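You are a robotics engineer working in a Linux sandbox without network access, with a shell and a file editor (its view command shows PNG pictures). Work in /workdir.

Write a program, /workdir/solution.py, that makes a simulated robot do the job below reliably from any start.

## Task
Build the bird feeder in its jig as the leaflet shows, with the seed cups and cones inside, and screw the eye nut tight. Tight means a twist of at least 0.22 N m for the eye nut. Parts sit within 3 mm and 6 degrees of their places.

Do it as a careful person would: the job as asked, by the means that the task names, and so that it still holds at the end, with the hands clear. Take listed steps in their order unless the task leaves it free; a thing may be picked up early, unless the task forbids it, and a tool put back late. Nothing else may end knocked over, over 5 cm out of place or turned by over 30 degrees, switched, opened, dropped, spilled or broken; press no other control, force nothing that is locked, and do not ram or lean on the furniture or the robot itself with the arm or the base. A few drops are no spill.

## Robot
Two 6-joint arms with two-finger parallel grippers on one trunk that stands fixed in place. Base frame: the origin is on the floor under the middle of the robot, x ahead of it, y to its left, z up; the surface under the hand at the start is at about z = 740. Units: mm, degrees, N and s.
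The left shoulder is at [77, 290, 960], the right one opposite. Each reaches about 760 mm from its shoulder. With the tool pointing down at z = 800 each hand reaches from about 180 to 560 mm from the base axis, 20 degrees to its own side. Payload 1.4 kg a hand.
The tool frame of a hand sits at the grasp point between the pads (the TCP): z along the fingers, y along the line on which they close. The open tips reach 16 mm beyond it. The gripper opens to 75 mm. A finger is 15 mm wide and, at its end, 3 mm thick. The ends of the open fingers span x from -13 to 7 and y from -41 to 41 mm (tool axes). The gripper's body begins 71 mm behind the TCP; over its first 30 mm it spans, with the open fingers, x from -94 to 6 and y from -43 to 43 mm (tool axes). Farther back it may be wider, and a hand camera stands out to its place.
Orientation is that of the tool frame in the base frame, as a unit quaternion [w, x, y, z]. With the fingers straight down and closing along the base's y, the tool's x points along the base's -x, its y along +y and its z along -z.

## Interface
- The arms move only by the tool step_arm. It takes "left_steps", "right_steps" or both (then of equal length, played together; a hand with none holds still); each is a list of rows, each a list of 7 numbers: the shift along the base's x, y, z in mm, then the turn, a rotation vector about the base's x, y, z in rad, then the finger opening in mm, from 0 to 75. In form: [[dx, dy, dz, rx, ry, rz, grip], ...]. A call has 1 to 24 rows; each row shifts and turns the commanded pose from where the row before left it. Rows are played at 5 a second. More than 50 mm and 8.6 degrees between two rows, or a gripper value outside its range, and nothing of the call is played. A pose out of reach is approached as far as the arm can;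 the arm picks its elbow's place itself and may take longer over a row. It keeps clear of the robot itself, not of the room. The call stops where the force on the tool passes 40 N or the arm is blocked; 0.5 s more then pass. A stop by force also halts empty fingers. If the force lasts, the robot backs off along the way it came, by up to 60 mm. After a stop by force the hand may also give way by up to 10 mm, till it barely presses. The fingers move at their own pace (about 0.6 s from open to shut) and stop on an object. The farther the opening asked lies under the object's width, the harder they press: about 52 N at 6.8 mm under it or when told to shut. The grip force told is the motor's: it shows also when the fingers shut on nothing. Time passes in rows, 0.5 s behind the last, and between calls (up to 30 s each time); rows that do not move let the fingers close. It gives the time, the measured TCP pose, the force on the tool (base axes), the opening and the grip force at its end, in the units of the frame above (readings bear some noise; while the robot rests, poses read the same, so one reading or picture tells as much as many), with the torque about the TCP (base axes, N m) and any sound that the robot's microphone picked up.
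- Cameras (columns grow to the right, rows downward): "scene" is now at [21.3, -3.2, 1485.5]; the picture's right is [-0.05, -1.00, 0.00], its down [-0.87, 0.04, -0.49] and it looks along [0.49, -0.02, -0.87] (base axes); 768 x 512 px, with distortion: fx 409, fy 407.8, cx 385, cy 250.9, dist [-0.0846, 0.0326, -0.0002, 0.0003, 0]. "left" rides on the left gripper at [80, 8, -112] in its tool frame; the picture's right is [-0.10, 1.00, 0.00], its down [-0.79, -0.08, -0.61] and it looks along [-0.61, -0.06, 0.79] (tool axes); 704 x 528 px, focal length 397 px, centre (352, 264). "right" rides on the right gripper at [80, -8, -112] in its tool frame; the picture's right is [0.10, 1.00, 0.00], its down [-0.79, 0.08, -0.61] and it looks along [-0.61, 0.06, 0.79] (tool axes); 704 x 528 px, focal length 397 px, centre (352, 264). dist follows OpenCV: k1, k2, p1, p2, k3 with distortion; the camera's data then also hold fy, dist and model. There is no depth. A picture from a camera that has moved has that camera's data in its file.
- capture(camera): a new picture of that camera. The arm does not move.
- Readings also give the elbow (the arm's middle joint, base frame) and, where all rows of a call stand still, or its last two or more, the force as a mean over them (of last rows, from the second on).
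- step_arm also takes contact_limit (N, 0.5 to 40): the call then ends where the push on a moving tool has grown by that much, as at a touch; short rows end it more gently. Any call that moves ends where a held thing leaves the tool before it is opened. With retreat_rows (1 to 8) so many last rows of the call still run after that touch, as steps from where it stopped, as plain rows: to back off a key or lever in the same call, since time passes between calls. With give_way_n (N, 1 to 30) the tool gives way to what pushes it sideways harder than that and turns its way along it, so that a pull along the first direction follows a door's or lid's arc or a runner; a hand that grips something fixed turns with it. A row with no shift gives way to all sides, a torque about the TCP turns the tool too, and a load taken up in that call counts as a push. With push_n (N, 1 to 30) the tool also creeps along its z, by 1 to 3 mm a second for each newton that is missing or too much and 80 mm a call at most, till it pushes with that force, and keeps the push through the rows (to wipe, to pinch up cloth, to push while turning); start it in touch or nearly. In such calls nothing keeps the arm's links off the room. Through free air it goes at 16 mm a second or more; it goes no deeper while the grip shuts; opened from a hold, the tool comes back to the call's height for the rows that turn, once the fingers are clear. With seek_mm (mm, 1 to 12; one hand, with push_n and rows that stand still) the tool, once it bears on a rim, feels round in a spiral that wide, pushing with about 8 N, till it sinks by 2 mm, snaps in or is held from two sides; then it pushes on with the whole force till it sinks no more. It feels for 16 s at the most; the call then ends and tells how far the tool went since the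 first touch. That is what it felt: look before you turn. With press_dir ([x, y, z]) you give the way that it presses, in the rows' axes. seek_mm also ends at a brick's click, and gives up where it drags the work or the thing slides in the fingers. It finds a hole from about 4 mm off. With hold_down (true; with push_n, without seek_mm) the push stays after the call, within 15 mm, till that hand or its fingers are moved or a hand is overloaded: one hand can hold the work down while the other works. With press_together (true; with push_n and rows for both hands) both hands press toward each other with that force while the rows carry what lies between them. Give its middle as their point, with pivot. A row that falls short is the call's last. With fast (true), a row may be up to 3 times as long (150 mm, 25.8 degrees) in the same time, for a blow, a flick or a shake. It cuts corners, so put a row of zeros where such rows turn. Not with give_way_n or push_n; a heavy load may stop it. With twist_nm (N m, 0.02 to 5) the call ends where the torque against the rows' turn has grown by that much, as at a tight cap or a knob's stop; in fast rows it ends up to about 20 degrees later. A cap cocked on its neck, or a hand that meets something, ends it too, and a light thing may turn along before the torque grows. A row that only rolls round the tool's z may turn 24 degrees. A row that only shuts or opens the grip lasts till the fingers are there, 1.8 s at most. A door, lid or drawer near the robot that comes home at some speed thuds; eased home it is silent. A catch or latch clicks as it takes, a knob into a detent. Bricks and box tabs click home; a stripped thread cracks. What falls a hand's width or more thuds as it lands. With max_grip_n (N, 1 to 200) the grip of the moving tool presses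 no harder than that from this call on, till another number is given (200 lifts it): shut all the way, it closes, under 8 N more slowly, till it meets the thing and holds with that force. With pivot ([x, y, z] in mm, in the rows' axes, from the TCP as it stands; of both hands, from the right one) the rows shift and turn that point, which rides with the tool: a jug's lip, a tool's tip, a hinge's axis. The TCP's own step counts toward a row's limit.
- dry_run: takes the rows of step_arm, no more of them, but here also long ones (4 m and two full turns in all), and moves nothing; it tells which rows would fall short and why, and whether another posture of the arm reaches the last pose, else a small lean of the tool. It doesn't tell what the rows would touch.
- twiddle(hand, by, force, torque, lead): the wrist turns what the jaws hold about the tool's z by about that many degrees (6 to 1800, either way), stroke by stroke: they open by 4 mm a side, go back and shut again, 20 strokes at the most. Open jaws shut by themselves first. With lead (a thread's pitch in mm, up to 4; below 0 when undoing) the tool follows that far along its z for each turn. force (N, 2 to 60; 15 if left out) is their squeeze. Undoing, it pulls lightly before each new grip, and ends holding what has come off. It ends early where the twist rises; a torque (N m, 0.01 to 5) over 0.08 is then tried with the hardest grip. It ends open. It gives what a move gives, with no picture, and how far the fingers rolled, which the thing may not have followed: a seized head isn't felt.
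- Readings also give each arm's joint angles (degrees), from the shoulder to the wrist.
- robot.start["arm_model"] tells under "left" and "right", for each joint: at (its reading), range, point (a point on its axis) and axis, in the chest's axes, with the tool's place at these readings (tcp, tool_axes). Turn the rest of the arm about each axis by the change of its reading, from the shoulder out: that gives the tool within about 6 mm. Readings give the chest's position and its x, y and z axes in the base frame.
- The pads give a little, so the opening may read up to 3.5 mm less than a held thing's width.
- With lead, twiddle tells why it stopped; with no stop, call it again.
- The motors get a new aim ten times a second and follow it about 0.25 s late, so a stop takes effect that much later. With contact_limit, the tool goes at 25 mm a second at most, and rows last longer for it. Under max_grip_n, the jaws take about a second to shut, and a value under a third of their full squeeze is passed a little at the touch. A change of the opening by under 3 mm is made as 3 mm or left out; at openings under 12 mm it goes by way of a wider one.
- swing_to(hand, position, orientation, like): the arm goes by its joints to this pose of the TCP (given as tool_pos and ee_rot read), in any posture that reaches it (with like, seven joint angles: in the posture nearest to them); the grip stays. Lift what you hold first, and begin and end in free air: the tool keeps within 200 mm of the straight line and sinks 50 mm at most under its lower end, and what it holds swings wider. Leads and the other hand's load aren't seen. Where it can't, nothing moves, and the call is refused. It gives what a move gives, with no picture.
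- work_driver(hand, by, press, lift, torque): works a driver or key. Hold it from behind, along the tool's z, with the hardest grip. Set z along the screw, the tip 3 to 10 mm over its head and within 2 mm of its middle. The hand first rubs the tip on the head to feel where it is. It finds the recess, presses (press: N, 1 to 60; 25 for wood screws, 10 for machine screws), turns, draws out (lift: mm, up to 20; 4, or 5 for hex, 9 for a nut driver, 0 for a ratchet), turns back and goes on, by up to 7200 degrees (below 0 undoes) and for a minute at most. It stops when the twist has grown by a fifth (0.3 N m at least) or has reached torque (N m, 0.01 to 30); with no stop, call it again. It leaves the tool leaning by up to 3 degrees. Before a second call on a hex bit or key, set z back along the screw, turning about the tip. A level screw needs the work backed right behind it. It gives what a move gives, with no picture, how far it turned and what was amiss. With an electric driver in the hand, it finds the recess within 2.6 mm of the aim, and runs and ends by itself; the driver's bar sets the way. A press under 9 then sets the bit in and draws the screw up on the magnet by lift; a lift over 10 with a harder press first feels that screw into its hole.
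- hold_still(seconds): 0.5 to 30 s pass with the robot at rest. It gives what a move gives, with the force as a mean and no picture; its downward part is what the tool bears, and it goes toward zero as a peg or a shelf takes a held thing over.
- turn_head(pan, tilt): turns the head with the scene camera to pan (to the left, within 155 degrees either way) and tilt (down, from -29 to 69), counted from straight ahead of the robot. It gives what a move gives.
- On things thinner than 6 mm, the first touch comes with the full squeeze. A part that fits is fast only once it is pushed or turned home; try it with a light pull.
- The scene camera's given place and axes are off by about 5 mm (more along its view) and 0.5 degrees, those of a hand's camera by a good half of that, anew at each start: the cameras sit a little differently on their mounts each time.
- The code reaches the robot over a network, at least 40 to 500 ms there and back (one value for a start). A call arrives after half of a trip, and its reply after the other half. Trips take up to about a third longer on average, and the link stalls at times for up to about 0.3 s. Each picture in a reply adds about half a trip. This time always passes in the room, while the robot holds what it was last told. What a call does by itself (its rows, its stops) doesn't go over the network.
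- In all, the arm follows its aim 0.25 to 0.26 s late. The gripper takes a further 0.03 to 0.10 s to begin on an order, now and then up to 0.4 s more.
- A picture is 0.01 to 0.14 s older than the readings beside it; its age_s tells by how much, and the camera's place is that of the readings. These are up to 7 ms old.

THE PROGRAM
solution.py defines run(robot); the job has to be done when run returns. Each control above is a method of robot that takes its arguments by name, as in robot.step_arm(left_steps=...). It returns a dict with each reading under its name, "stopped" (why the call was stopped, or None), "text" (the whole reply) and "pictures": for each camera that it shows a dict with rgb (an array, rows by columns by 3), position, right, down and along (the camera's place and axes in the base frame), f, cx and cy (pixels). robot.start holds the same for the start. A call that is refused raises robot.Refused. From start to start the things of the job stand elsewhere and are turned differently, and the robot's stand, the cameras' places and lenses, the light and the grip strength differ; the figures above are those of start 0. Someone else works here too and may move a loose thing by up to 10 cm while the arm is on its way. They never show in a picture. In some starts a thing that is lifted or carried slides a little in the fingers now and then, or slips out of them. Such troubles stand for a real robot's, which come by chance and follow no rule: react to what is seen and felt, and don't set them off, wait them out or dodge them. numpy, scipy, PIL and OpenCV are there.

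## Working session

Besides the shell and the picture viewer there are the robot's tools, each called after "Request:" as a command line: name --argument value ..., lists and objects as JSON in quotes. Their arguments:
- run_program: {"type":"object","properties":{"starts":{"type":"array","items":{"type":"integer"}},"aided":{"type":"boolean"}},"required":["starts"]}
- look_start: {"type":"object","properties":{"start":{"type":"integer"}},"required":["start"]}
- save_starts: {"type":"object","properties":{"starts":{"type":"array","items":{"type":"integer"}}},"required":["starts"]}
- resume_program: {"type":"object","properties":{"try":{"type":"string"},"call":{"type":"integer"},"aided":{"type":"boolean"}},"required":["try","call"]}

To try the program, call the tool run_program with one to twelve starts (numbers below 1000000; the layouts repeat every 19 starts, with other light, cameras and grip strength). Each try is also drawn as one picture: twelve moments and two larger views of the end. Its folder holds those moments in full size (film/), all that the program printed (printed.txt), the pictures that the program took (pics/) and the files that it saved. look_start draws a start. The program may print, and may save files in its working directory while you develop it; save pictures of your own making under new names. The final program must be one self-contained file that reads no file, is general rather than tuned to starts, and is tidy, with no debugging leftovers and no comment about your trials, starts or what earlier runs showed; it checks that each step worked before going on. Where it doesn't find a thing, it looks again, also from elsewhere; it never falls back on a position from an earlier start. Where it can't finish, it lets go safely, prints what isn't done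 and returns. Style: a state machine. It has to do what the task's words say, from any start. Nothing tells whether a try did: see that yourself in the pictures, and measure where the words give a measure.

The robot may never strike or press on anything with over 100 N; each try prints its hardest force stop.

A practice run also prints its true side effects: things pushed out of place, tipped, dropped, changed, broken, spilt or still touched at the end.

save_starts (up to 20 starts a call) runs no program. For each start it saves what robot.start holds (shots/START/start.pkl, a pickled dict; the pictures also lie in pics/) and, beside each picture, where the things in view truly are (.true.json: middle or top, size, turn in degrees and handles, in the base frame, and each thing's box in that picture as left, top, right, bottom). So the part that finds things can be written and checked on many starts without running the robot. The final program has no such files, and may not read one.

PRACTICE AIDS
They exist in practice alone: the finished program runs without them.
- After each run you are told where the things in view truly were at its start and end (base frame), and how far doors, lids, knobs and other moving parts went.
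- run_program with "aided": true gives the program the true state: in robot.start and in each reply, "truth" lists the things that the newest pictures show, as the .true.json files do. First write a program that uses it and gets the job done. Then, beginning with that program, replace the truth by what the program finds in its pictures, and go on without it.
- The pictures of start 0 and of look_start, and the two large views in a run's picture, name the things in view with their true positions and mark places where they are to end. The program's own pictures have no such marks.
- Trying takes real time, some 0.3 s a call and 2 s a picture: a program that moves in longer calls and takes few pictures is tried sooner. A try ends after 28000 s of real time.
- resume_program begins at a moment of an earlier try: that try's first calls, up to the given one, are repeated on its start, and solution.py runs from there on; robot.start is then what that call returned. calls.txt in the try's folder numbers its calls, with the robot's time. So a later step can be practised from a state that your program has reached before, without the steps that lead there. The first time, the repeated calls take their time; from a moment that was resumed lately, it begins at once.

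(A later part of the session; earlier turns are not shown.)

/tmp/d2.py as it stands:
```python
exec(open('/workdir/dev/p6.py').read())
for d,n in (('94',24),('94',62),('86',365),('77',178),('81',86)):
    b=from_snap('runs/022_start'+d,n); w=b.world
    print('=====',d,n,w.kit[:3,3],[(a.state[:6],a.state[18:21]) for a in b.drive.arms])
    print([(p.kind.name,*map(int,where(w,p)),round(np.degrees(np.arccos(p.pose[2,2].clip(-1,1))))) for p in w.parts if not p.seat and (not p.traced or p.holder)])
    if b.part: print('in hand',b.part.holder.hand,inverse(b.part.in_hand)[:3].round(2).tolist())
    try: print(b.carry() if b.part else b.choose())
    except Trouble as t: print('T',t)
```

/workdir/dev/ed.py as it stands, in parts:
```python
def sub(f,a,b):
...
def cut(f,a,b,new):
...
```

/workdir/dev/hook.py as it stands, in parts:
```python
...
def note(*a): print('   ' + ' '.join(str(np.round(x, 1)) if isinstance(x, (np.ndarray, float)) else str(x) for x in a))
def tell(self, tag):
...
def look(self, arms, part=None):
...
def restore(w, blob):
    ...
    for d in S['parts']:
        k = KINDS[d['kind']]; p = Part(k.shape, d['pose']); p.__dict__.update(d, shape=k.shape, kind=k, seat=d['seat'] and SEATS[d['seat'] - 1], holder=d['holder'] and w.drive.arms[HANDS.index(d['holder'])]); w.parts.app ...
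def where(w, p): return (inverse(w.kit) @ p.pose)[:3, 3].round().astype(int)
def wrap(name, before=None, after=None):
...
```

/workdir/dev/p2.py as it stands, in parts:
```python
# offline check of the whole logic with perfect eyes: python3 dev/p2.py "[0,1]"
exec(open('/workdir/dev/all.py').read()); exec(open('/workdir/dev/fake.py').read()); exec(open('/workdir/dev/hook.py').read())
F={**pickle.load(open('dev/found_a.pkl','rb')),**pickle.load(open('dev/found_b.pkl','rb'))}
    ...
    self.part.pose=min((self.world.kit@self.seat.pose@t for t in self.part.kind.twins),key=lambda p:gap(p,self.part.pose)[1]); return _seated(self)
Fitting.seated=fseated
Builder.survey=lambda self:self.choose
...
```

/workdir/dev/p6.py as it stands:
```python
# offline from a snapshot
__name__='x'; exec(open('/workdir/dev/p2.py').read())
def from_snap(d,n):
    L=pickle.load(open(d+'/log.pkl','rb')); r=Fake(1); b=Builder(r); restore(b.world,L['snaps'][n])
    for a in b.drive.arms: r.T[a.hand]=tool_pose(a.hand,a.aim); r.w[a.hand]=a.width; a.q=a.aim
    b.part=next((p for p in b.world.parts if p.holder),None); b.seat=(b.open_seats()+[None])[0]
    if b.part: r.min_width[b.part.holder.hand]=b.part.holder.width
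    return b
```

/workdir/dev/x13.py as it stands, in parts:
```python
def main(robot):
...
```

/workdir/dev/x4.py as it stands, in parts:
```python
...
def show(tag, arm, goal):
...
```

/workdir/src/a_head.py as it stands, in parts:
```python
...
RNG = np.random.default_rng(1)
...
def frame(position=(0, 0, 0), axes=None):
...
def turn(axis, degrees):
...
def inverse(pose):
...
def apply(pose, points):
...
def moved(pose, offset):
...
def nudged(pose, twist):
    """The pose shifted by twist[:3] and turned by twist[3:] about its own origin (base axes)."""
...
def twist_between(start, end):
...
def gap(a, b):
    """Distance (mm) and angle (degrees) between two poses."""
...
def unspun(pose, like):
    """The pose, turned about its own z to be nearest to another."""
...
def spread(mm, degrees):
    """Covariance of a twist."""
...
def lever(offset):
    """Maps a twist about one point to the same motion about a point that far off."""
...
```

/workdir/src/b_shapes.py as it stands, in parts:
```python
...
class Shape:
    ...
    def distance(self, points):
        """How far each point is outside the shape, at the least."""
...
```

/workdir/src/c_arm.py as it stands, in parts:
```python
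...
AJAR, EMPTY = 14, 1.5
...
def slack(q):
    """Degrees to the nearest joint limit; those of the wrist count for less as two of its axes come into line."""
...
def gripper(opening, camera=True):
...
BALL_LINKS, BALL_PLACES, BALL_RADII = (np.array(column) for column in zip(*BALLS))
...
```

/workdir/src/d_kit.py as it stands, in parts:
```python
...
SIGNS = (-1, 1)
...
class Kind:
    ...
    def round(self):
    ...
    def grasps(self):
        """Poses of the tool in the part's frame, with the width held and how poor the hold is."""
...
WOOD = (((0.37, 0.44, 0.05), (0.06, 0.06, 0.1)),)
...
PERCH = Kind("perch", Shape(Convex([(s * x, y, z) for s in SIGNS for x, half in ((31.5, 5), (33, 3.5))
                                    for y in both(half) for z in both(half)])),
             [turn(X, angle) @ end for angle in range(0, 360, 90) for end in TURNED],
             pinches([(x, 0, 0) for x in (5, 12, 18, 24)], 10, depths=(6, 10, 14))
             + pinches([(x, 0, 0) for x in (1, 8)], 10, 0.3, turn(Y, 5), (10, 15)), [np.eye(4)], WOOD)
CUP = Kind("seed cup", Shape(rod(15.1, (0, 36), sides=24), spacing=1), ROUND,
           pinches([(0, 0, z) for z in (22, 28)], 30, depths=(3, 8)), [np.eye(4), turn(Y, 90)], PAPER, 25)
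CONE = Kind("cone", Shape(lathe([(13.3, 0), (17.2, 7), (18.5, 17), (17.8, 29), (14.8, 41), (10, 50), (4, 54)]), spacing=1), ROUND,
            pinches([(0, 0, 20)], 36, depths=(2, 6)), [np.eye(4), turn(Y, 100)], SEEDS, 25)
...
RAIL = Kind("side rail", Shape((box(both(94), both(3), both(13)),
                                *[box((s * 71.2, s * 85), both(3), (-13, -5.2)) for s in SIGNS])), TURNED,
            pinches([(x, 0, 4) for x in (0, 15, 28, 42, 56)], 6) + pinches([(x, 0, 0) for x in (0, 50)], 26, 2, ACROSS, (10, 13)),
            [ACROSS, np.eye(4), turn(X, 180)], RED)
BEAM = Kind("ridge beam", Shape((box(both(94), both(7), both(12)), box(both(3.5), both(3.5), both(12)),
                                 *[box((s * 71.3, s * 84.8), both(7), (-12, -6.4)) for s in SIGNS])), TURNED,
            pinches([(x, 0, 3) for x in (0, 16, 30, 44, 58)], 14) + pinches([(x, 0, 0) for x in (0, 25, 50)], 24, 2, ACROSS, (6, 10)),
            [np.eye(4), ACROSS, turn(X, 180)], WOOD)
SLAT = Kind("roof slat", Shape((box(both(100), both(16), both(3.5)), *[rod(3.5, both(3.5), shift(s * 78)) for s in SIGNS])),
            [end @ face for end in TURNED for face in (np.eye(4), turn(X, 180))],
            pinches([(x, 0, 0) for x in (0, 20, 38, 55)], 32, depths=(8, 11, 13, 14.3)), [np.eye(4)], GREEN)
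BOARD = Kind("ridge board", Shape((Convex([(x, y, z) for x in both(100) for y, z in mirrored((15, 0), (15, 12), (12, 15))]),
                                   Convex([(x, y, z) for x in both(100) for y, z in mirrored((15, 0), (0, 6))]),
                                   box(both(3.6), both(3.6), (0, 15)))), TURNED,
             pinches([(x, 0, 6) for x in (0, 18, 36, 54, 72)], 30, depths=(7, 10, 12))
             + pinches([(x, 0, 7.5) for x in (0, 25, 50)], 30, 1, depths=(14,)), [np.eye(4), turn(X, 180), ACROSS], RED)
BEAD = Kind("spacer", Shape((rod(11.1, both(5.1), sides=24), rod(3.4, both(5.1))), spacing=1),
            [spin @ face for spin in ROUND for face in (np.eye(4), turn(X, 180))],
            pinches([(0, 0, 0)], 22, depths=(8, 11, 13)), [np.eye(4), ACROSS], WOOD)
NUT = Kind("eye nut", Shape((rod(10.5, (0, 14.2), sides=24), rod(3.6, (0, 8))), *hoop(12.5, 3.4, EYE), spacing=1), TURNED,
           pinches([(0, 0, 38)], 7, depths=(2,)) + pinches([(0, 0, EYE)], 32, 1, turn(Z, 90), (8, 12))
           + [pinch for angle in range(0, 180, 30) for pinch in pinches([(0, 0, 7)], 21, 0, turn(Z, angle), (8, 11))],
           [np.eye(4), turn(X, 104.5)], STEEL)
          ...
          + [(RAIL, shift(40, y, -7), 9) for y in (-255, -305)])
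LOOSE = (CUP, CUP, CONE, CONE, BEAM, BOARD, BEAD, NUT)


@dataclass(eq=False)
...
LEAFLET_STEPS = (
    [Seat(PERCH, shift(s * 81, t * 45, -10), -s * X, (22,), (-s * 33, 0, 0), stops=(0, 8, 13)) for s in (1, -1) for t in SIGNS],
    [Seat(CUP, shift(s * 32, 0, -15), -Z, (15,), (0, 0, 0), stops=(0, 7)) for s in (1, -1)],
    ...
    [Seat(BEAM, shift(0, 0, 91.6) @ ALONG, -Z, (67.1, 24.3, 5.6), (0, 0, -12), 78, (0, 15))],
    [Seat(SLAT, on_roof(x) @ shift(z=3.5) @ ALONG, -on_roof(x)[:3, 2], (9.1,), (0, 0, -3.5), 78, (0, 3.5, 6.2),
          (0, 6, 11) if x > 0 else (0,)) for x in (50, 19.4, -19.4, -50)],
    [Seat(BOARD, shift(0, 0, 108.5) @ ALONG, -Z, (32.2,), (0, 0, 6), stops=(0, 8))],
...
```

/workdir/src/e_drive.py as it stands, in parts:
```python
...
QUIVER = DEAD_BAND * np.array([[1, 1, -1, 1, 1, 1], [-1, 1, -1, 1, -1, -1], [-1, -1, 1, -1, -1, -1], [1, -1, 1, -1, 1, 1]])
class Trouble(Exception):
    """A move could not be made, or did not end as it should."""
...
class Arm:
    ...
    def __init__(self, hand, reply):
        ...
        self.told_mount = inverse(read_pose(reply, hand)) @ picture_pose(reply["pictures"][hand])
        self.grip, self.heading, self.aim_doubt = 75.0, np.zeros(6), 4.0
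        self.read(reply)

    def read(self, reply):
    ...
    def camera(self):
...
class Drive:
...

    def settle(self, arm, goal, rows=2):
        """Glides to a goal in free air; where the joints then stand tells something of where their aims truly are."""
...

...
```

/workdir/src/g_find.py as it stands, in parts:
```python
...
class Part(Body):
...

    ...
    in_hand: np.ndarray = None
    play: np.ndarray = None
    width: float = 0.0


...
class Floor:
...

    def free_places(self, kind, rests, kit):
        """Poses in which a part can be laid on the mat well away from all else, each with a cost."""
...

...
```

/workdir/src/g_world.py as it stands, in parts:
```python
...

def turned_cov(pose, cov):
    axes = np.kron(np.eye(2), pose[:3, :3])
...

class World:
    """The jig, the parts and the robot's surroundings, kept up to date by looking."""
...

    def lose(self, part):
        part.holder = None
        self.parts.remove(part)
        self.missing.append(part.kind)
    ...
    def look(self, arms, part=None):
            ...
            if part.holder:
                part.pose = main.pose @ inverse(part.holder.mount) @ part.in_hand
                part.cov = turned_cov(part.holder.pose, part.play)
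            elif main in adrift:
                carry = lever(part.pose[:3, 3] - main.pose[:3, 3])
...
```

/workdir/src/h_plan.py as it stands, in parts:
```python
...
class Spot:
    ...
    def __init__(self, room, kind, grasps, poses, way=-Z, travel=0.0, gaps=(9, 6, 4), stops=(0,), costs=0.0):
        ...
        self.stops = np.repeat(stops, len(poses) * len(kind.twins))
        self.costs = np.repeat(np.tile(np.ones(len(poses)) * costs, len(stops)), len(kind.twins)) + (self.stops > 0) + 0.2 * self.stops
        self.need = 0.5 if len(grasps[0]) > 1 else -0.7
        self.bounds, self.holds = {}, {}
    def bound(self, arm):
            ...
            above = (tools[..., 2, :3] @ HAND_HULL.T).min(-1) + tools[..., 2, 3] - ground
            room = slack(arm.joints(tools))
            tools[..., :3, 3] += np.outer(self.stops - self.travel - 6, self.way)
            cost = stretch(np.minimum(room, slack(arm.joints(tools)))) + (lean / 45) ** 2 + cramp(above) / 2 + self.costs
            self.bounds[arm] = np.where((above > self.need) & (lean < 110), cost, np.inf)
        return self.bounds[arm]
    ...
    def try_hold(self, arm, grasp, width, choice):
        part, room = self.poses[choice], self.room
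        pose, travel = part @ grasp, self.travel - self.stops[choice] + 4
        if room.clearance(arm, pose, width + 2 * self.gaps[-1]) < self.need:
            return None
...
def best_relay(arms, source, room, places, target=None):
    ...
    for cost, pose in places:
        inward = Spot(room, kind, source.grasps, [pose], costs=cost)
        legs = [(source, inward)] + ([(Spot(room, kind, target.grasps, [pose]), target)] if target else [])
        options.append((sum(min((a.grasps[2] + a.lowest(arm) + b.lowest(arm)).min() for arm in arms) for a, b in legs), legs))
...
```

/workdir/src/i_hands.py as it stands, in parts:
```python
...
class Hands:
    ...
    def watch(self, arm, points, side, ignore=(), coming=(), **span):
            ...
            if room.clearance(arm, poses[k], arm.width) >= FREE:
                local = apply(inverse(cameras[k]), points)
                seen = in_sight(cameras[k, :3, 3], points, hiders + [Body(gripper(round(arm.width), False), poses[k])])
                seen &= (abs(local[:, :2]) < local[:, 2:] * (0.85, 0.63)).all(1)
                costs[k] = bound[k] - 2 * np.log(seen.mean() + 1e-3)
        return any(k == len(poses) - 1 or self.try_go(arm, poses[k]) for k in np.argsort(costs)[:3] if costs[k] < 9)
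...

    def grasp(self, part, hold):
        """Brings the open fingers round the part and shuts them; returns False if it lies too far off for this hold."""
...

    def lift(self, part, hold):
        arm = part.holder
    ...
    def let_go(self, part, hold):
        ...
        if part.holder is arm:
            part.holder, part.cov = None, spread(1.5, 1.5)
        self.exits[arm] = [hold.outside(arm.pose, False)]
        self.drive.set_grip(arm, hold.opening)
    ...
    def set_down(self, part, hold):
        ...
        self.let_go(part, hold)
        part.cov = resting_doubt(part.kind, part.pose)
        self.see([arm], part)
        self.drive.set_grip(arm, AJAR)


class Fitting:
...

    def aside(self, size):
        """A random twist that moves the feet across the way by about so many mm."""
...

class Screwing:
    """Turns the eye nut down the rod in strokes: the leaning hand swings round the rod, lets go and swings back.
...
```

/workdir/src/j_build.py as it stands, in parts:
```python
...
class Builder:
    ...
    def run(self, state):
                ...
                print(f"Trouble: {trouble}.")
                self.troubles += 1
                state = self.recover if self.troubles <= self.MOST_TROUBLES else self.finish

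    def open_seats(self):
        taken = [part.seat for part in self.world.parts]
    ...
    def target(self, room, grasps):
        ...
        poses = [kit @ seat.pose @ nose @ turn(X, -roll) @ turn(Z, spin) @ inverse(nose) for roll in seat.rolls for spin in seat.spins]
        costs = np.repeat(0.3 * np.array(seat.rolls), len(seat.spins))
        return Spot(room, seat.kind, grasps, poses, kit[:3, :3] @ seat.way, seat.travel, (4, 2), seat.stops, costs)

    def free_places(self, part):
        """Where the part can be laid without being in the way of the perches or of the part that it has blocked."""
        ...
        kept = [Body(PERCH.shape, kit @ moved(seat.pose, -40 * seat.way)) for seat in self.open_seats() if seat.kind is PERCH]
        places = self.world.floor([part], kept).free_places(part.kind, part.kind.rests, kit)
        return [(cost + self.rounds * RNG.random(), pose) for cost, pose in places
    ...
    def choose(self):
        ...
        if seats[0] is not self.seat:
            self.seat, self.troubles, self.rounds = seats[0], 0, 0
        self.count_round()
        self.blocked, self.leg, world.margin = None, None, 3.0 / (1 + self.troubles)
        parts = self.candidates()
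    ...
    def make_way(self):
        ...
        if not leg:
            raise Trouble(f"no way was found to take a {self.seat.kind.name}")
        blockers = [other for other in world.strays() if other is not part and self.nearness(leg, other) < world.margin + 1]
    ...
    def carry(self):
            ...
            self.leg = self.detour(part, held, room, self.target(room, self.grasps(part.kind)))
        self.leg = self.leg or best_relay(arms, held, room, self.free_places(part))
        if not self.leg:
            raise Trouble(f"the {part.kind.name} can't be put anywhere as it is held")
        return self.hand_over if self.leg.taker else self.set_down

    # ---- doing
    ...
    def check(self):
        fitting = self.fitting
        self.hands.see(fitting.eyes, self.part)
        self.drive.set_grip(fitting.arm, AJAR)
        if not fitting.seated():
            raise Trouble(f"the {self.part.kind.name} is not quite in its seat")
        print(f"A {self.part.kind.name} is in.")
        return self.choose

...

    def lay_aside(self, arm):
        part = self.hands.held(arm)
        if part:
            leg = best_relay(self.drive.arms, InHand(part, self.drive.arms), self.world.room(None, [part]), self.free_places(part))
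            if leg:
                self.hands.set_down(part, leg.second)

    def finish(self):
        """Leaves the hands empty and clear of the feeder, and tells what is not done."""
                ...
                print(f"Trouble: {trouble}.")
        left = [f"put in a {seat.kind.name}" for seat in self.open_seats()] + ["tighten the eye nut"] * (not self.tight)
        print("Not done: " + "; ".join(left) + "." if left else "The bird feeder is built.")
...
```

```bash
cd /workdir; sed -n '/^def resting_doubt/,$p' src/g_find.py; grep -n "^def \|^class \|    def " src/f_vision.py; sed -n '/^def adjust/,/^def /p;/^def search/,/^def /p' src/f_vision.py
```

```text
def resting_doubt(kind, pose):
    """The covariance of a part's pose when it was found lying there."""
    long = kind.long
    axis = np.outer(pose[:3, 0], pose[:3, 0]) * long
    cov = np.diag(np.r_[3, 3, 1.5 + 2 * long, np.radians([2, 2, 10 - 7 * long])] ** 2)
    cov[3:, 3:] += axis * np.radians(9) ** 2
    return cov


def guesses(scans, floor, kind, rest, places):
    """The likeliest poses for a part that lies in this way with its middle near one of the places, each with its score."""
    middles = np.c_[places[:, :2], floor.heights[floor.cells(places)] + np.ptp(apply(rest, kind.shape.skin)[:, 2]) / 2]
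    appeal = np.zeros(len(places))
    for scan in scans:
        values, seen, _ = scan.read(scan.layers(kind, 3), apply(inverse(scan.view.pose), middles).T[None])
        appeal += (seen * values[..., 2])[0]
    spots = middles[np.argsort(-appeal - 0.25 * RNG.gumbel(size=len(appeal)))[:500]]
    spots = np.repeat(spots, 8 if kind.long else 4, 0)
    headings = RNG.uniform(0, 2 * np.pi, len(spots))
    for blur in (5, 4, 3, 2, 1.5, 1.5):
        poses = floor.settle(kind, rest, spots, headings)
        scores = sum(scan.score(kind, poses, blur) for scan in scans)
        order, best = np.argsort(-scores), []
        while len(order) and len(best) < 20:
            near = np.linalg.norm(spots[order, :2] - spots[order[0], :2], axis=1) < 0.6 * kind.shape.radius + 8
            best += list(np.resize(order[near][:4], 4))
            order = order[~near]
        draws = RNG.standard_normal((25 * len(best), 4)) * (np.arange(25 * len(best))[:, None] % 25 > 0)
        spots, headings = np.repeat(spots[best], 25, 0), np.repeat(headings[best], 25)
        spots[:, :2] += blur * (0.7 * draws[:, :2] + 0.03 * kind.shape.radius * draws[:, 3:] * np.c_[np.cos(headings), np.sin(headings)])
        headings += draws[:, 2] * blur / kind.shape.radius * RNG.choice((1, 1, 5), len(spots))
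    return [(scores[k], poses[k]) for k in best[::4]]


def fitted(scans, kind, pose):
    """A guess brought onto the pictures' edges: how strongly they speak for it, and the part."""
    part = Part(kind.shape, pose, resting_doubt(kind, pose), False, kind)
    for widths in ((2.5, 1.8, 1.3), (1.3, 1, 1)):
        traces = [Trace(scan.view, [*scan.bodies, part], [part], 2) for scan in scans]
        cov = adjust(traces, [part], widths, priors={part: pose})[part]
    part.cov = cov + spread(1, 1.5)
    shares, counts = np.array([trace.support() for trace in traces]).T
    scores = [scan.score(kind, part.pose[None], 1.2)[0] for scan in scans]
    return sum(scores) + 2 * (shares - 0.35) @ counts / max(counts.max(), 1), part


def seeds_on_top(scans, pose):
    """Whether the top of a cup at this pose looks more like seeds than its bottom does."""
    disc, evidence = SPHERE * (10, 10, 0), 0
    for scan, (height, sign) in itertools.product(scans, ((37, 1), (0, -1))):
        points, eye = apply(pose @ shift(z=height), disc), scan.view.pose[:3, 3]
        pixels, sight = scan.view.project(points), eye - points[0]
        yellow = scan.view.sample(scan.features, pixels)[:, 1] - np.mean([mean[1] for mean, _ in PAPER])
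        seen = in_sight(eye, points, scan.bodies) & scan.view.inside(pixels)
        evidence += sign * max(sign * sight @ pose[:3, 2], 0) / (sight @ sight) * (seen * yellow.clip(-0.1, 0.1)).mean()
    return evidence >= 0


def edge_fits(scans, floor, kind, centre, rest, headings):
    """The poses near this centre in which a part's exact edges fit best, the best first."""
    options = []
    for heading in headings:
        pose = floor.settle(kind, rest, centre[None], np.array([heading]))[0]
        body, middle = Body(kind.shape, pose, resting_doubt(kind, pose)), apply(pose, kind.shape.centre)
        traces = [Trace(scan.view, [*scan.bodies, body], [body], 2) for scan in scans]
        twist = search(traces, [body], middle, lever(middle - pose[:3, 3]) @ body.cov @ lever(middle - pose[:3, 3]).T + spread((4, 4, 1), 0), 400)
        body.pose = nudged(pose, lever(pose[:3, 3] - middle) @ twist)
        adjust(traces, [body], (2, 1.4, 1, 1))
        shares, counts = np.array([trace.support() for trace in traces]).T
        options.append((shares @ counts / max(counts.sum(), 1), body.pose))
    return [pose for _, pose in sorted(options, key=lambda option: -option[0])]


def odd_roll(part):
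    """How unusually a long part lies, from 0 (flat on a face) to 1 (upside down)."""
    up = np.abs(part.pose[2, 1:3])
    return 1.0 if part.pose[2, 2] < -0.7 and part.kind is not SLAT else up.min()


def refound(scans, lost):
    """The score and the part that the pictures show best near where one was last known to be."""
    body = Body(lost.shape, lost.pose)
    traces = [Trace(scan.view, [*scan.bodies, body], [body], 2) for scan in scans]
    score, part = fitted(scans, lost.kind, nudged(lost.pose, search(traces, [body], lost.pose[:3, 3], spread(5, 5))))
    part.travel, part.way = lost.travel, lost.way
    return score, part


def best_guess(scans, floor, kind, places, lost):
    """The score and the part of this kind that the pictures show best, near the places or near one that was lost."""
    found = sorted((guess for rest in kind.rests for guess in guesses(scans, floor, kind, rest, places)), key=lambda guess: -guess[0])
    fits = sorted((fitted(scans, kind, pose) for _, pose in found[:16 if kind is NUT else 6]), key=lambda fit: -fit[0])
    centres = np.array([apply(part.pose, kind.shape.centre) for _, part in fits])
    if kind is NUT:
        apart = [centre for k, centre in enumerate(centres) if (np.linalg.norm(centres[:k] - centre, axis=1) > 12).all()]
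        fits += [fitted(scans, kind, pose) for centre in apart[:4] for rest in kind.rests
                 for pose in edge_fits(scans, floor, kind, centre, rest, np.radians(range(0, 360, 24)))[:3]]
    elif kind.long:
        heading = np.arctan2(*fits[0][1].pose[1::-1, 0])
        fits += [fitted(scans, kind, pose) for rest in kind.rests for pose in edge_fits(scans, floor, kind, centres[0], rest, [heading] * 3)]
    score, part = max(fits, key=lambda fit: fit[0] * (1 - 0.25 * kind.long * odd_roll(fit[1])))
    score, part = max([(score, part)] + [refound(scans, each) for each in lost if each.kind is kind], key=lambda fit: fit[0])
    for scan in scans:
        scan.maps.clear()
    if kind is CUP and part.pose[2, 2] < 0.7 and not seeds_on_top(scans, part.pose):
        part.pose = part.pose @ shift(z=36) @ turn(X, 180)
    return score, part
5:class Body:
13:class View:
18:    def __init__(self, picture):
33:    def project(self, points):
37:    def rays(self, pixels):
41:    def on_plane(self, pixels, height):
45:    def inside(self, pixels, margin=4):
48:    def pixel_motion(self, points):
55:    def sample(self, image, pixels):
63:    def edge_map(self, blur):
80:    def edge_scores(self, points, bins, blur):
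84:    def edge_at(self, pixels, bins, blur):
89:def in_sight(eye, points, bodies):
102:def shown_edges(view, bodies, traced, pitch):
119:class Trace:
122:    def __init__(self, view, bodies, traced=None, pitch=4.0, edges=None):
127:    def update(self):
135:    def of(self, bodies):
138:    def bins(self):
141:    def jacobian(self, origin):
145:    def measure(self, reach):
158:    def match(self, width):
165:    def support(self, bodies=None):
173:def search(traces, movers, origin, cov, count=1500):
200:def adjust(traces, free, widths=(3, 2, 1.4, 1, 0.8, 0.8), ties=(), priors=None):
def search(traces, movers, origin, cov, count=1500):
    """The twist about the origin, drawn from cov, that lays the movers' edges best on those of the pictures."""
    root = np.linalg.cholesky(cov + 1e-12 * np.eye(6))
    sets = []
    for trace in traces:
        chosen = np.flatnonzero(trace.of(movers))
        if len(chosen) > 5:
            chosen = chosen[np.linspace(0, len(chosen) - 1, min(len(chosen), 260)).astype(int)]
            sets.append((trace.view, trace.pixels[chosen].astype(np.float32),
                         (trace.jacobian(origin)[chosen] @ root).reshape(-1, 6).astype(np.float32), trace.bins()[chosen]))
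    if not sets:
        return np.zeros(6)
    stacked = np.vstack([motion for _, _, motion, _ in sets])
    values, vectors = np.linalg.eigh(2 * stacked.T @ stacked / len(stacked))
    draws = np.vstack([np.zeros(6), 1.2 * RNG.standard_normal((count, 6))])
    widest = np.sqrt(values[-1])
    for blur in [b for b in (8, 4) if widest > 1.5 * b] + [2, 2, 1, 1]:
        score = -0.002 * (draws ** 2).sum(1)
        for view, pixels, motion, bins in sets:
            tried = pixels + (draws.astype(np.float32) @ motion.T).reshape(len(draws), -1, 2)
            score += view.edge_at(tried, bins, blur).sum(1) * 2 / len(stacked)
        best = draws[np.argsort(-score)[:count // 40]]
        step = 1 / np.sqrt(values / (0.5 * blur) ** 2 + 4)
        draws = np.vstack([best, np.repeat(best, 20, 0) + (RNG.standard_normal((20 * len(best), 6)) * step) @ vectors.T])
    return root @ best[0]


def adjust(traces, free, widths=(3, 2, 1.4, 1, 0.8, 0.8), ties=(), priors=None):
def adjust(traces, free, widths=(3, 2, 1.4, 1, 0.8, 0.8), ties=(), priors=None):
    """Moves the free views and bodies till the edges agree; returns the covariance of each.

    A tie (a, b, pose of b in a, covariance) holds two of them together.
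    """
    slots = {item: slice(6 * k, 6 * k + 6) for k, item in enumerate(free)}
    priors = priors or {item: item.pose for item in free}
    for trace in traces:
        trace.update()
    traces = [trace for trace in traces if len(trace.owner)]
    for trace in traces:
        trace.measure(int(2.5 * widths[0]) + 1)
    for width in widths:
        information, pull = 1e-9 * np.eye(6 * len(free)), np.zeros(6 * len(free))
        for item, slot in slots.items():
            if item.cov is not None:
                weight = np.linalg.inv(item.cov)
                information[slot, slot] += weight
                pull[slot] += weight @ twist_between(item.pose, priors[item])
        for a, b, relative, cov in ties:
            rows = np.zeros((6, len(pull)))
            rows[:, slots[b]] = np.eye(6)
            if a in slots:
                rows[:, slots[a]] = -lever(b.pose[:3, 3] - a.pose[:3, 3])
            weighted = rows.T @ np.linalg.inv(cov)
            information += weighted @ rows
            pull += weighted @ twist_between(b.pose, a.pose @ relative)
        for trace in traces:
            offset, weight = trace.match(width)
            rows, across = np.zeros((len(offset), len(pull))), np.einsum("ni,nij->nj", trace.normal, trace.motion)
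            for item, slot in slots.items():
                chosen, sign = (slice(None), -1) if item is trace.view else (trace.of([item]), 1)
                rows[chosen, slot] = sign * np.c_[across[chosen], np.cross(trace.points[chosen] - item.pose[:3, 3], across[chosen])]
            weighted = rows.T * (weight / width ** 2)
            information += weighted @ rows
            pull += weighted @ offset
        cov = np.linalg.inv(information)
        step = cov @ pull
        for item, slot in slots.items():
            item.pose = nudged(item.pose, step[slot])
        for trace in traces:
            trace.update()
    return {item: cov[slot, slot] for item, slot in slots.items()}
```

```bash
cd /workdir; cp -r src bak/src_1610; cat > /tmp/e1.py <<'E'
exec(open('dev/ed.py').read())
# ---- kit
sub('src/d_kit.py','''turn(Y, 5), (10, 15)), [np.eye(4)], WOOD)''','''turn(Y, 5), (10, 15)), [np.eye(4)], WOOD, 30)''')
sub('src/d_kit.py','stops=(0, 8, 13))','stops=(0, 5, 9))')
sub('src/d_kit.py','''78, (0, 3.5, 6.2),
          (0, 6, 11) if x > 0 else (0,)) for x in (50, 19.4, -19.4, -50)],''','''78, (0, 3, 4.6, 6),
          np.sign(x) * np.array((0, 6, 11))) for x in (-50, 50, 19.4, -19.4)],''')
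sub('src/d_kit.py','''LOOSE = (CUP, CUP, CONE, CONE, BEAM, BOARD, BEAD, NUT)
''','''LOOSE = (CUP, CUP, CONE, CONE, BEAM, BOARD, BEAD, NUT)
PRESSABLE = (PERCH, RAIL, BEAM, SLAT, BOARD)
''')
# ---- drive
sub('src/e_drive.py','''        self.grip, self.heading, self.aim_doubt = 75.0, np.zeros(6), 4.0
''','''        self.grip, self.heading, self.aim_doubt, self.handicap = 75.0, np.zeros(6), 4.0, 0.0
''')
sub('src/e_drive.py','''    def settle(self, arm, goal, rows=2):''','''    def rub(self, arm, goals, strain):
        """Moves the quivering aims through the goals, one a row."""
        self.play(arm, arm.joints(np.array(goals)) + strain + 1.3 * np.resize(QUIVER, (len(goals), 6)))

    def settle(self, arm, goal, rows=2):''')
# ---- world
sub('src/g_find.py','''    play: np.ndarray = None
    width: float = 0.0
''','''    gripped: np.ndarray = None
    width: float = 0.0

    def grip(self, arm, in_hand):
        self.holder, self.width, self.traced, self.in_hand, self.gripped = arm, arm.width, False, in_hand, in_hand

    def expect_in_hand(self, tool):
        """Sets where the part is to be expected in the tool; it can slide along the pads and pivot on them, and little else."""
        strayed = twist_between(np.eye(4), self.in_hand @ inverse(self.gripped))
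        self.pose = tool @ nudged(np.eye(4), strayed * (1, 0.5, 1, 0.5, 1, 0.5)) @ self.gripped
        rows = lever(self.pose[:3, 3] - tool[:3, 3]) @ np.kron(np.eye(2), tool[:3, :3])
        self.cov = rows @ spread((1.4, 0.45, 1.4), (0.9, 2, 0.9)) @ rows.T
''')
sub('src/g_find.py','''    def free_places(self, kind, rests, kit):''','''    def lay_flat(self, part):
        """Sets a part that seems to lie on level ground exactly on it; returns whether it does."""
        kind, middle = part.kind, apply(part.pose, part.shape.centre)
        heights = self.heights[self.cells(apply(part.pose, part.shape.skin))]
        up = max((part.pose[:3, :3] @ (rest @ twin)[2, :3] for rest in kind.rests for twin in kind.twins), key=lambda up: up[2])
        pose = nudged(part.pose, lever(part.pose[:3, 3] - middle) @ np.r_[0, 0, 0, np.cross(up, Z)])
        above = apply(pose, part.shape.corners)[:, 2].min() - heights.min()
        flat = np.percentile(heights, 90) < heights.min() + 1 and abs(above) < 6 and up[2] > (0.99 if kind.long else 0.96)
        if flat:
            part.pose = moved(pose, -above * Z)
        return flat

    def free_places(self, kind, rests, kit):''')
cut('src/g_world.py','def turned_cov(pose, cov):','class World:','''def in_picture(camera, points, hiders):
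    """Which of the points a hand's camera at this pose would show."""
    local = apply(inverse(camera), points)
    return in_sight(camera[:3, 3], points, hiders) & (abs(local[:, :2]) < local[:, 2:] * (0.85, 0.63)).all(1)


''')
sub('src/g_world.py','''                part.pose = main.pose @ inverse(part.holder.mount) @ part.in_hand
                part.cov = turned_cov(part.holder.pose, part.play)
''','''                part.expect_in_hand(main.pose @ inverse(part.holder.mount))
''')
sub('src/g_world.py','''    def lose(self, part):''','''    def shows(self, arm, part):
        """Whether the hand's camera has enough of the part before it to tell where it is."""
        hiders = [body for body in self.bodies() if body is not part]
        return in_picture(arm.pose @ arm.mount, apply(part.pose, part.shape.skin[::3]), hiders).mean() > 0.3

    def expect_resting(self, part):
        """Sets how far from its noted pose a part that lies somewhere is to be looked for."""
        if part.traced:
            part.cov = spread(1.2, 0.6)
        elif self.floor([part]).lay_flat(part):
            part.cov = spread((3, 3, 0.6), (1, 1, 3 if part.kind.long else 8))
        else:
            part.cov = resting_doubt(part.kind, part.pose) + spread(1, 1.5)

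    def lose(self, part):''')
# ---- plan
sub('src/h_plan.py','''        self.costs = np.repeat(np.tile(np.ones(len(poses)) * costs, len(stops)), len(kind.twins)) + (self.stops > 0) + 0.2 * self.stops
''','''        self.costs = (np.repeat(np.tile(np.ones(len(poses)) * costs, len(stops)), len(kind.twins))
                      + (self.stops > 0) + 0.2 * self.stops + 10 * (self.stops / max(travel, 9)).clip(0, 1) ** 4)
''')
sub('src/h_plan.py','''            room = slack(arm.joints(tools))
            tools[..., :3, 3] += np.outer(self.stops - self.travel - 6, self.way)
            cost = stretch(np.minimum(room, slack(arm.joints(tools)))) + (lean / 45) ** 2 + cramp(above) / 2 + self.costs
''','''            inside = arm.joints(tools)
            tools[..., :3, 3] += np.outer(self.stops - self.travel - 6, self.way)
            outside = arm.joints(tools)
            cost = (stretch(np.minimum(slack(inside), slack(outside))) + 3 * np.exp((35 - outside[..., 2].clip(0)) / 15)
                    + (lean / 45) ** 2 + cramp(above) / 2 + self.costs + arm.handicap)
''')
sub('src/h_plan.py','''        inward = Spot(room, kind, source.grasps, [pose], costs=cost)
''','''        inward = Spot(room, kind, source.grasps, [pose], stops=(0, 3, 7, 14) if isinstance(source, InHand) else (0,), costs=cost)
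''')
sub('src/h_plan.py','''        pose, travel = part @ grasp, self.travel - self.stops[choice] + 4
''','''        pose, travel = part @ grasp, max(self.travel - self.stops[choice], 0) + 4
''')
sub('src/h_plan.py','''np.outer(self.stops - self.travel - 6, self.way)''','''np.outer(np.minimum(self.stops - self.travel, 0) - 6, self.way)''')
# ---- hands
cut('src/i_hands.py','''                local = apply(inverse(cameras[k]), points)''','''                costs[k] = bound[k] - 2''','''                seen = in_picture(cameras[k], points, hiders + [Body(gripper(round(arm.width), False), poses[k])])
''')
cut('src/i_hands.py','''    def grasp(self, part, hold):''','''    def lift(self, part, hold):''','''    def see_where(self, eyes, part):
        """Looks at a part that is to be grasped."""
        if not part.holder:
            self.world.expect_resting(part)
        self.see(eyes, part)

    def reach(self, part, hold):
        """Brings the open fingers round the part; returns the grasp on it, or None if it lies too far off for this hold."""
        drive, arm, giver = self.drive, hold.arm, part.holder
        grasp = hold.grasp if giver else inverse(part.pose) @ hold.pose
        back, eyes, share = twist_between(hold.pose, hold.empty_out), [arm, giver] if giver else [arm], 1.0
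        if not giver:
            self.go(arm, hold.empty_out, hold.pose)
        elif not self.try_go(arm, hold.empty_out):
            raise Trouble("no way was found for the second hand")
        drive.set_grip(arm, hold.opening)
        self.exits[arm] = [hold.empty_out]
        while share > 0.3 and not self.world.shows(arm, part):
            share *= 0.7
            self.world.look([arm])
            drive.line(arm, nudged(hold.pose, back * share), contact_limit=15)
        self.see_where(eyes, part)
        goal = part.pose @ grasp
        mm, degrees = gap(goal, hold.pose)
        if mm > 3 or degrees > 3:
            room = self.world.room(None, [part])
            if mm > 15 or degrees > 15 or min(room.clearance(arm, nudged(goal, back * k / 4), hold.opening) for k in range(5)) < 0:
                self.leave(arm)
                return None
        self.exits[arm] = [nudged(goal, back)]
        drive.line(arm, nudged(goal, back * share), nudged(goal, back * 6 / np.linalg.norm(back[:3])), contact_limit=15)
        self.see_where(eyes, part)
        for rows in (4, 2, 2, 2):
            drive.settle(arm, part.pose @ grasp, rows)
            if np.linalg.norm((inverse(arm.pose) @ part.pose @ grasp)[:3, 3] / (2.2, 2.5, 1.3)) < 1:
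                break
        return grasp

    def grasp(self, part, hold):
        """Takes hold of a part; returns False if it lies too far off for this hold."""
        arm, grasp = hold.arm, self.reach(part, hold)
        if grasp is None:
            return False
        offset = twist_between(np.eye(4), inverse(arm.pose) @ part.pose @ grasp)
        self.drive.set_grip(arm, 0, max_grip_n=part.kind.squeeze)
        note("shut", offset * [1, 1, 1, 57, 57, 57], arm.width, hold.width, arm.force)
        if not max(hold.width - 5, EMPTY) < arm.width < hold.width + 3:
            self.drive.set_grip(arm, hold.opening)
            raise Trouble(f"the fingers missed the {part.kind.name}")
        part.grip(arm, nudged(np.eye(4), offset * (1, 0, 1, 0, 1, 0)) @ inverse(grasp))
        self.exits[arm] = []
        return True

''')
sub('src/i_hands.py','''        part.cov = resting_doubt(part.kind, part.pose)
        self.see([arm], part)
        self.drive.set_grip(arm, AJAR)
''','''        part.pose = moved(hold.part, -hold.stop * Z)
        self.see_where([arm], part)
        self.drive.set_grip(arm, AJAR)
''')
cut('src/i_hands.py','''    def aside(self, size):''','''class Screwing:''','''    def aside(self, mm):
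        """The twist that moves the feet across the way in two directions, and against each other, by so many mm."""
        return np.r_[axes_along(self.way)[:, :2] @ mm[:2], self.way * mm[2] / max(self.seat.reach, 60)]

    def push(self, force):
        """The strain with which the hand pushes the part along its way."""
        return self.arm.strain(self.nose - self.way * self.short(), self.way * force)

    def rub(self, gate, radius):
        """Sets the part on the rim, and rubs it round in a spiral so that it may drop in."""
        rows = np.arange(44)
        angles = RNG.uniform(0, 2 * np.pi, 2) + RNG.choice(SIGNS) * np.outer(rows, (0.62, 0.4))
        sizes = radius * np.interp(rows, (0, 6, 36, 43), (0, 0.3, 1, 0.2))
        offsets = sizes[:, None] * np.c_[np.cos(angles[:, 0]), np.sin(angles[:, 0]), 0.5 * np.sin(angles[:, 1])]
        shorts = gate + np.interp(rows, (0, 8, 43), (2, -1.5, -2.5))
        self.drive.rub(self.arm, [self.tool(short, self.aside(offset)) for short, offset in zip(shorts, offsets)],
                       np.outer((rows / 8).clip(0, 1), self.push(2)))

    def past(self, gate):
        """Whether the part is seen to be well past the gate."""
        self.hands.see(self.eyes, self.part)
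        self.tell("seen ")
        return self.short() < gate - 2.2

    def enter(self, gate):
        """Gets the part past a gate; where it meets the rim instead, it is lifted and tried again."""
        depth = max(gate - 4.5, self.hold.stop - 1)
        for attempt in range(12):
            if attempt:
                self.drive.settle(self.arm, self.tool(gate + 3), 3)
            self.hands.see(self.eyes, self.part)
            self.drive.settle(self.arm, self.tool(gate + 2.5), int(abs(self.short() - gate - 2.5) / 3) + 2)
            self.tell("hover")
            if attempt % 3:
                self.rub(gate, min(2 + 0.4 * attempt, 4.5))
                self.tell("rub  ")
            self.drive.glide(self.arm, self.tool(depth), 3 if attempt % 3 else 8, self.push(1.5))
            self.tell("down ")
            if self.short() < gate - 1 and self.past(gate):
                return
        raise Trouble(f"the {self.part.kind.name} did not go in")

    def advance(self, goal, beyond=0.0):
        """Leads the part on till it is that far short of home; the less it moves, the more it is pushed and jiggled."""
        force = 0.0
        while force < 15 and self.short() > goal + 1.2:
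            short = self.short()
            step = min(short - goal + beyond, 3 if force else 14)
            self.drive.glide(self.arm, self.tool(short - step, self.aside(RNG.normal(0, force / 12, 3))), int(step / 2) + 2, self.push(force))
            self.tell("push %.0f" % force)
            if short - self.short() < 0.5 * min(step, short - goal):
                force += 3 + force / 4
        if force:
            self.drive.glide(self.arm, self.tool(self.short()))

    def regrip(self):
        """Takes a part that is partly in farther back, so that the hand can push it the rest of the way."""
        arm, part = self.arm, self.part
        self.drive.relax(arm)
        self.drive.set_grip(arm, self.hold.opening)
        goal = moved(arm.pose, -self.way * (self.hold.stop + 1))
        for _ in range(3):
            self.drive.settle(arm, goal, 4)
            if gap(arm.pose, goal)[0] < 1.5:
                break
        self.drive.set_grip(arm, 0)
        part.grip(arm, inverse(arm.pose) @ part.pose)
        self.hands.see(self.eyes, part)

    def run(self):
        arm, seat, stop = self.arm, self.seat, self.hold.stop
        before = self.tool(seat.travel + 5 + 0.03 * seat.reach)
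        self.hands.exits[arm] = [before, arm.pose]
        self.drive.line(arm, before, contact_limit=15)
        for gate in seat.gates:
            if gate < seat.travel:
                self.advance(gate + 4)
            if gate > stop and self.short() > gate - 2.2:
                self.enter(gate)
        if stop and abs(self.way[2]) < 0.5:
            self.advance(stop)
            if not self.past(seat.travel - 8):
                raise Trouble(f"the {self.part.kind.name} sticks on its way in")
            self.regrip()
            stop = 0
        self.advance(stop, 0.0 if stop else 1.5)
        if not stop:
            self.drive.glide(arm, self.tool(-0.5), 2, self.push(4))
            self.tell("home ")

    def misfit(self):
        """How far a part that has been let go is from its seat, as a share of what is allowed."""
        part, place = self.part, self.world.kit @ self.seat.pose
        self.home = min((place @ twin for twin in part.kind.twins), key=lambda pose: gap(pose, part.pose)[1])
        if part.kind.round or part.kind is NUT:
            self.home = unspun(self.home, part.pose)
        self.tell("END  ")
        middles = [apply(pose, part.shape.centre) for pose in (part.pose, self.home)]
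        return max(self.short() / 2.4, np.linalg.norm(middles[0] - middles[1]) / 3.2, gap(part.pose, self.home)[1] / 5.5)

    def press(self):
        """Pushes a part that has been let go home with the tips of the shut fingers; returns whether they could get there."""
        arm, drive, room = self.arm, self.drive, self.world.room(self.arm, [self.part])
        skin, tool = apply(self.home, self.part.shape.skin), self.home @ inverse(self.part.in_hand)
        backs = [moved(tool, -self.way * distance) for distance in np.arange(0, 80, 0.5)]
        touch = next((pose for pose in backs if gripper(0).distance(apply(inverse(pose), skin)).min() > 0), backs[-1])
        over, outside = moved(touch, -self.way * (self.short() + 8)), arm.pose
        if (min(room.clearance(arm, pose, 0) for pose in (touch, over)) < 0
                or not passable(self.world.room(arm), arm, arm.q, arm.joints(over), 0, None, 3)):
            return False
        drive.set_grip(arm, 0)
        self.hands.exits[arm] = [over, outside]
        drive.sweep(arm, [arm.joints(over)], 12)
        self.world.look([arm])
        drive.settle(arm, over)
        drive.glide(arm, moved(touch, self.way), 8, arm.strain(apply(touch, 16 * Z), 6 * self.way))
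        note("pressed", twist_between(touch, arm.pose)[:3] @ axes_along(self.way), arm.force)
        self.hands.leave(arm)
        drive.set_grip(arm, self.hold.opening)
        self.part.pose = nudged(self.part.pose, twist_between(self.part.pose, self.home) / 2)
        return True

    def seated(self):
        """Whether the part that has been let go is in its seat, if need be after pressing it; it is then noted there."""
        part = self.part
        for presses in range(3):
            part.cov = spread(1.5, 3 if part.kind is SLAT else 1.5)
            self.hands.see(self.eyes, part)
            misfit = self.misfit()
            if misfit < (0.55, 0.8, 1)[presses] or presses == 2 or misfit > 5 or part.kind not in PRESSABLE or not self.press():
                break
        if misfit < 1:
            part.seat, part.pose, part.traced = self.seat, self.home, part.kind is not CONE
        return misfit < 1


''')
sub('src/i_hands.py','''            part.holder, part.cov = None, spread(1.5, 1.5)
''','''            part.holder = None
''')
# ---- builder
sub('src/j_build.py','''                self.troubles += 1
                state = self.recover''','''                self.troubles += 1
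                if self.leg:
                    self.leg.first.arm.handicap += 0.7
                state = self.recover''')
sub('src/j_build.py','''            self.seat, self.troubles, self.rounds = seats[0], 0, 0
''','''            self.seat, self.troubles, self.rounds = seats[0], 0, 0
            arms[0].handicap = arms[1].handicap = 0.0
''')
sub('src/j_build.py','0.3 * np.array(seat.rolls)','0.25 * np.abs(seat.rolls)')
sub('src/j_build.py','''    def free_places(self, part):''','''    def free_places(self, part, rests=None):''')
sub('src/j_build.py','''free_places(part.kind, part.kind.rests, kit)''','''free_places(part.kind, rests or part.kind.rests, kit)''')
sub('src/j_build.py','''        self.leg = self.leg or best_relay(arms, held, room, self.free_places(part))
        if not self.leg:
            raise Trouble(f"the {part.kind.name} can't be put anywhere as it is held")
        return self.hand_over if self.leg.taker else self.set_down
''','''        self.leg = self.leg or self.way_down(part)
        return self.hand_over if self.leg.taker else self.set_down

    def way_down(self, part):
        """A leg that ends with a held part on the mat; if it can't be laid in a way that it rests in, then as it hangs."""
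        arms, room = self.drive.arms, self.world.room(None, [part])
        for rests in (part.kind.rests, [frame(axes=part.pose[:3, :3])]):
            leg = best_relay(arms, InHand(part, arms), room, self.free_places(part, rests))
            if leg:
                return leg
        raise Trouble(f"the {part.kind.name} can't be put anywhere as it is held")
''')
sub('src/j_build.py','''        fitting = self.fitting
        self.hands.see(fitting.eyes, self.part)
        self.drive.set_grip(fitting.arm, AJAR)
        if not fitting.seated():
            raise Trouble(f"the {self.part.kind.name} is not quite in its seat")
        print(f"A {self.part.kind.name} is in.")
''','''        if not self.fitting.seated():
            raise Trouble(f"the {self.part.kind.name} is not quite in its seat")
        self.drive.set_grip(self.fitting.arm, AJAR)
        print(f"Put in: {self.part.kind.name}.")
''')
cut('src/j_build.py','''    def lay_aside(self, arm):''','''    def finish(self):''','''    def lay_aside(self, arm):
        part = self.hands.held(arm)
        if part:
            self.hands.set_down(part, self.way_down(part).second)

''')
sub('src/j_build.py','''[f"put in a {seat.kind.name}" for seat''','''[f"put in the {seat.kind.name}" for seat''')
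sub('src/j_build.py','''f"no way was found to take a {self.seat.kind.name}"''','''f"no way was found to take the {self.seat.kind.name}"''')
E
python3 /tmp/e1.py && grep -n "play\b\|turned_cov" src/*.py | head; python3 - <<'E'
exec(open('/workdir/dev/ed.py').read())
sub('dev/hook.py',"w.parts.append(p)\ndef where","p.gripped = p.in_hand if p.gripped is None else p.gripped; w.parts.append(p)\ndef where")
sub('dev/p2.py',"Fitting.seated=fseated","Fitting.seated=fseated; World.shows=lambda *a:True")
E
export OMP_NUM_THREADS=1; python3 /tmp/d2.py | grep -v "^\[("
```

```text
src/e_drive.py:35:    The filter holds the joints' offsets, their drift with posture and their play, and twists of the base and of the tool.
src/e_drive.py:134:    def play(self, arm, aims, **options):
src/e_drive.py:156:        self.play(arm, (postures + leads)[1:], **options)
src/e_drive.py:184:        self.play(arm, arm.aim + shares * (end - arm.aim) + sizes[:, None] * np.resize(QUIVER, (len(sizes), 6)), **options)
src/e_drive.py:188:        self.play(arm, arm.joints(np.array(goals)) + strain + 1.3 * np.resize(QUIVER, (len(goals), 6)))
src/e_drive.py:197:        self.play(arm, [arm.q] * 2)
===== 94 24 [440.03  85.46 778.  ] [(array([-0.61, -0.49, -0.1 ,  0.46, -1.99,  0.14]), array([-4.2 , 12.65, -0.02])), (array([ 0.61,  0.67, -0.06,  5.17,  1.12,  1.19]), array([17.82,  8.4 ,  0.08]))]
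<bound method wrap.<locals>.new of <x.Builder object at 0x7f2461327cb0>>
===== 94 62 [440.03  85.46 778.  ] [(array([-0.99, -0.29, -0.42,  1.  , -1.42, -0.49]), array([-3.47,  9.34, -0.71])), (array([ 0.61,  0.7 , -0.04,  5.25,  1.1 ,  1.19]), array([17.82,  8.4 ,  0.08]))]
in hand left [[-0.96, -0.02, 0.26, 2.78], [-0.01, 1.0, 0.02, 0.28], [-0.26, 0.01, -0.96, 8.49]]
   -- set_down perch [107 -44  29] for 0 call 62 cost 18.8 left g [2.8 0.3 8.5] z [ 0.4 -0.  -0.9] [ 0.  -0.3 -1. ] stop 7 sl 53 RELAY 5s
<bound method Builder.set_down of <x.Builder object at 0x7f245e9fd950>>
===== 86 365 [396.13  24.77 778.  ] [(array([-1.33, -0.56,  0.6 , -1.22, -1.27, -3.13]), array([-3.15, -3.71,  1.86])), (array([-0.51,  0.09, -0.68,  2.19, -1.4 , -1.4 ]), array([ 8.22, -1.88, -2.9 ]))]
in hand right [[0.89, 0.03, 0.46, 20.58], [0.01, -1.0, 0.05, 0.55], [0.46, -0.04, -0.88, 9.69]]
   -- set_down perch [-162 -372  123] for 3 call 365 cost 28.9 right g [20.6  0.6  9.7] z [-0.3  0.1 -0.9] [-0.4  0.2 -0.9] stop 7 sl 38 RELAY 7s
<bound method Builder.set_down of <x.Builder object at 0x7f245e9fdf90>>
===== 77 178 [497.64 -24.78 778.  ] [(array([-0.32, -0.45, -0.15, -2.02, -0.4 ,  1.56]), array([-7.02,  1.38,  1.13])), (array([-0.09, -0.13, -1.03, -1.59,  0.93, -0.1 ]), array([-8.45,  2.64, -0.73]))]
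<bound method wrap.<locals>.new of <x.Builder object at 0x7f245e835ba0>>
===== 81 86 [402.38  82.66 778.  ] [(array([ 0.34, -0.45, -0.08,  0.72,  1.06,  1.74]), array([11.15,  9.28, -0.46])), (array([-0.05,  0.08, -0.36,  1.08,  0.97, -1.07]), array([ 7.86, 11.44, -0.03]))]
in hand left [[-0.85, -0.0, 0.53, -2.59], [0.01, 1.0, 0.02, -0.02], [-0.53, 0.02, -0.85, -10.32]]
T the perch can't be put anywhere as it is held
```

```bash
cd /workdir; export OMP_NUM_THREADS=1; cat >> dev/p6.py <<'E'
def why(spot,arm,index,n=6):
    b=spot.bound(arm)[index]; grasp,width=spot.grasps[0][index],spot.grasps[1][index]; room=spot.room
    for c in np.argsort(b)[:n]:
        if b[c]==np.inf: break
        part=spot.poses[c]; pose=part@grasp; q=arm.joints(pose); travel=max(spot.travel-spot.stops[c],0)+4
        centres=arm.balls_at(q); d=np.min([room.tree.query(centres)[0]]+[s.distance(apply(p,centres)) for s,p in room.solids],axis=0)-BALL_RADII
        print('  bound %.1f stop %s z'%(b[c],spot.stops[c]),pose[:3,2],'q',q.round(),'clear %.1f'%room.clearance(arm,pose,width+2*spot.gaps[-1]),'balls %.1f'%d[2:].min(),d[2:].argmin()+2,'travel',[round(float(room.clearance(arm,moved(pose,-spot.way*s),width)),1) for s in np.linspace(0,travel,3)],bool(spot.try_hold(arm,grasp,width,c)))
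E
cat > /tmp/d3.py <<'E'
exec(open('/workdir/dev/p6.py').read())
for d,n in (('94',62),('81',86),('86',365)):
    b=from_snap('runs/022_start'+d,n); w=b.world; part=b.part; print(d)
    room=w.room(None,[part]); held=InHand(part,b.drive.arms); t=b.target(room,held.grasps); why(t,part.holder,0)
b=from_snap('runs/022_start81',86); part=b.part; room=b.world.room(None,[part]); held=InHand(part,b.drive.arms)
pl=b.free_places(part); print(len(pl))
for cost,pose in sorted(pl,key=lambda x:x[0])[:3]:
    s=Spot(room,part.kind,held.grasps,[pose],stops=(0,3,7,14),costs=cost); print(cost,pose[:3,3]); why(s,part.holder,0,3)
E
python3 /tmp/d3.py
```

```text
94
81
86
  bound 9.8 stop 9 z [ 0.46  0.06 -0.88] q [  69.   41.  108.   14.  116. -115.] clear -3.8 balls -3.8 13 travel [-3.8, -3.8, -8.9] False
38
0.94753456 [ 240.28 -291.43  753.  ]
0.94753456 [ 240.28 -291.43  753.  ]
0.94753456 [ 240.28 -291.43  753.  ]
```

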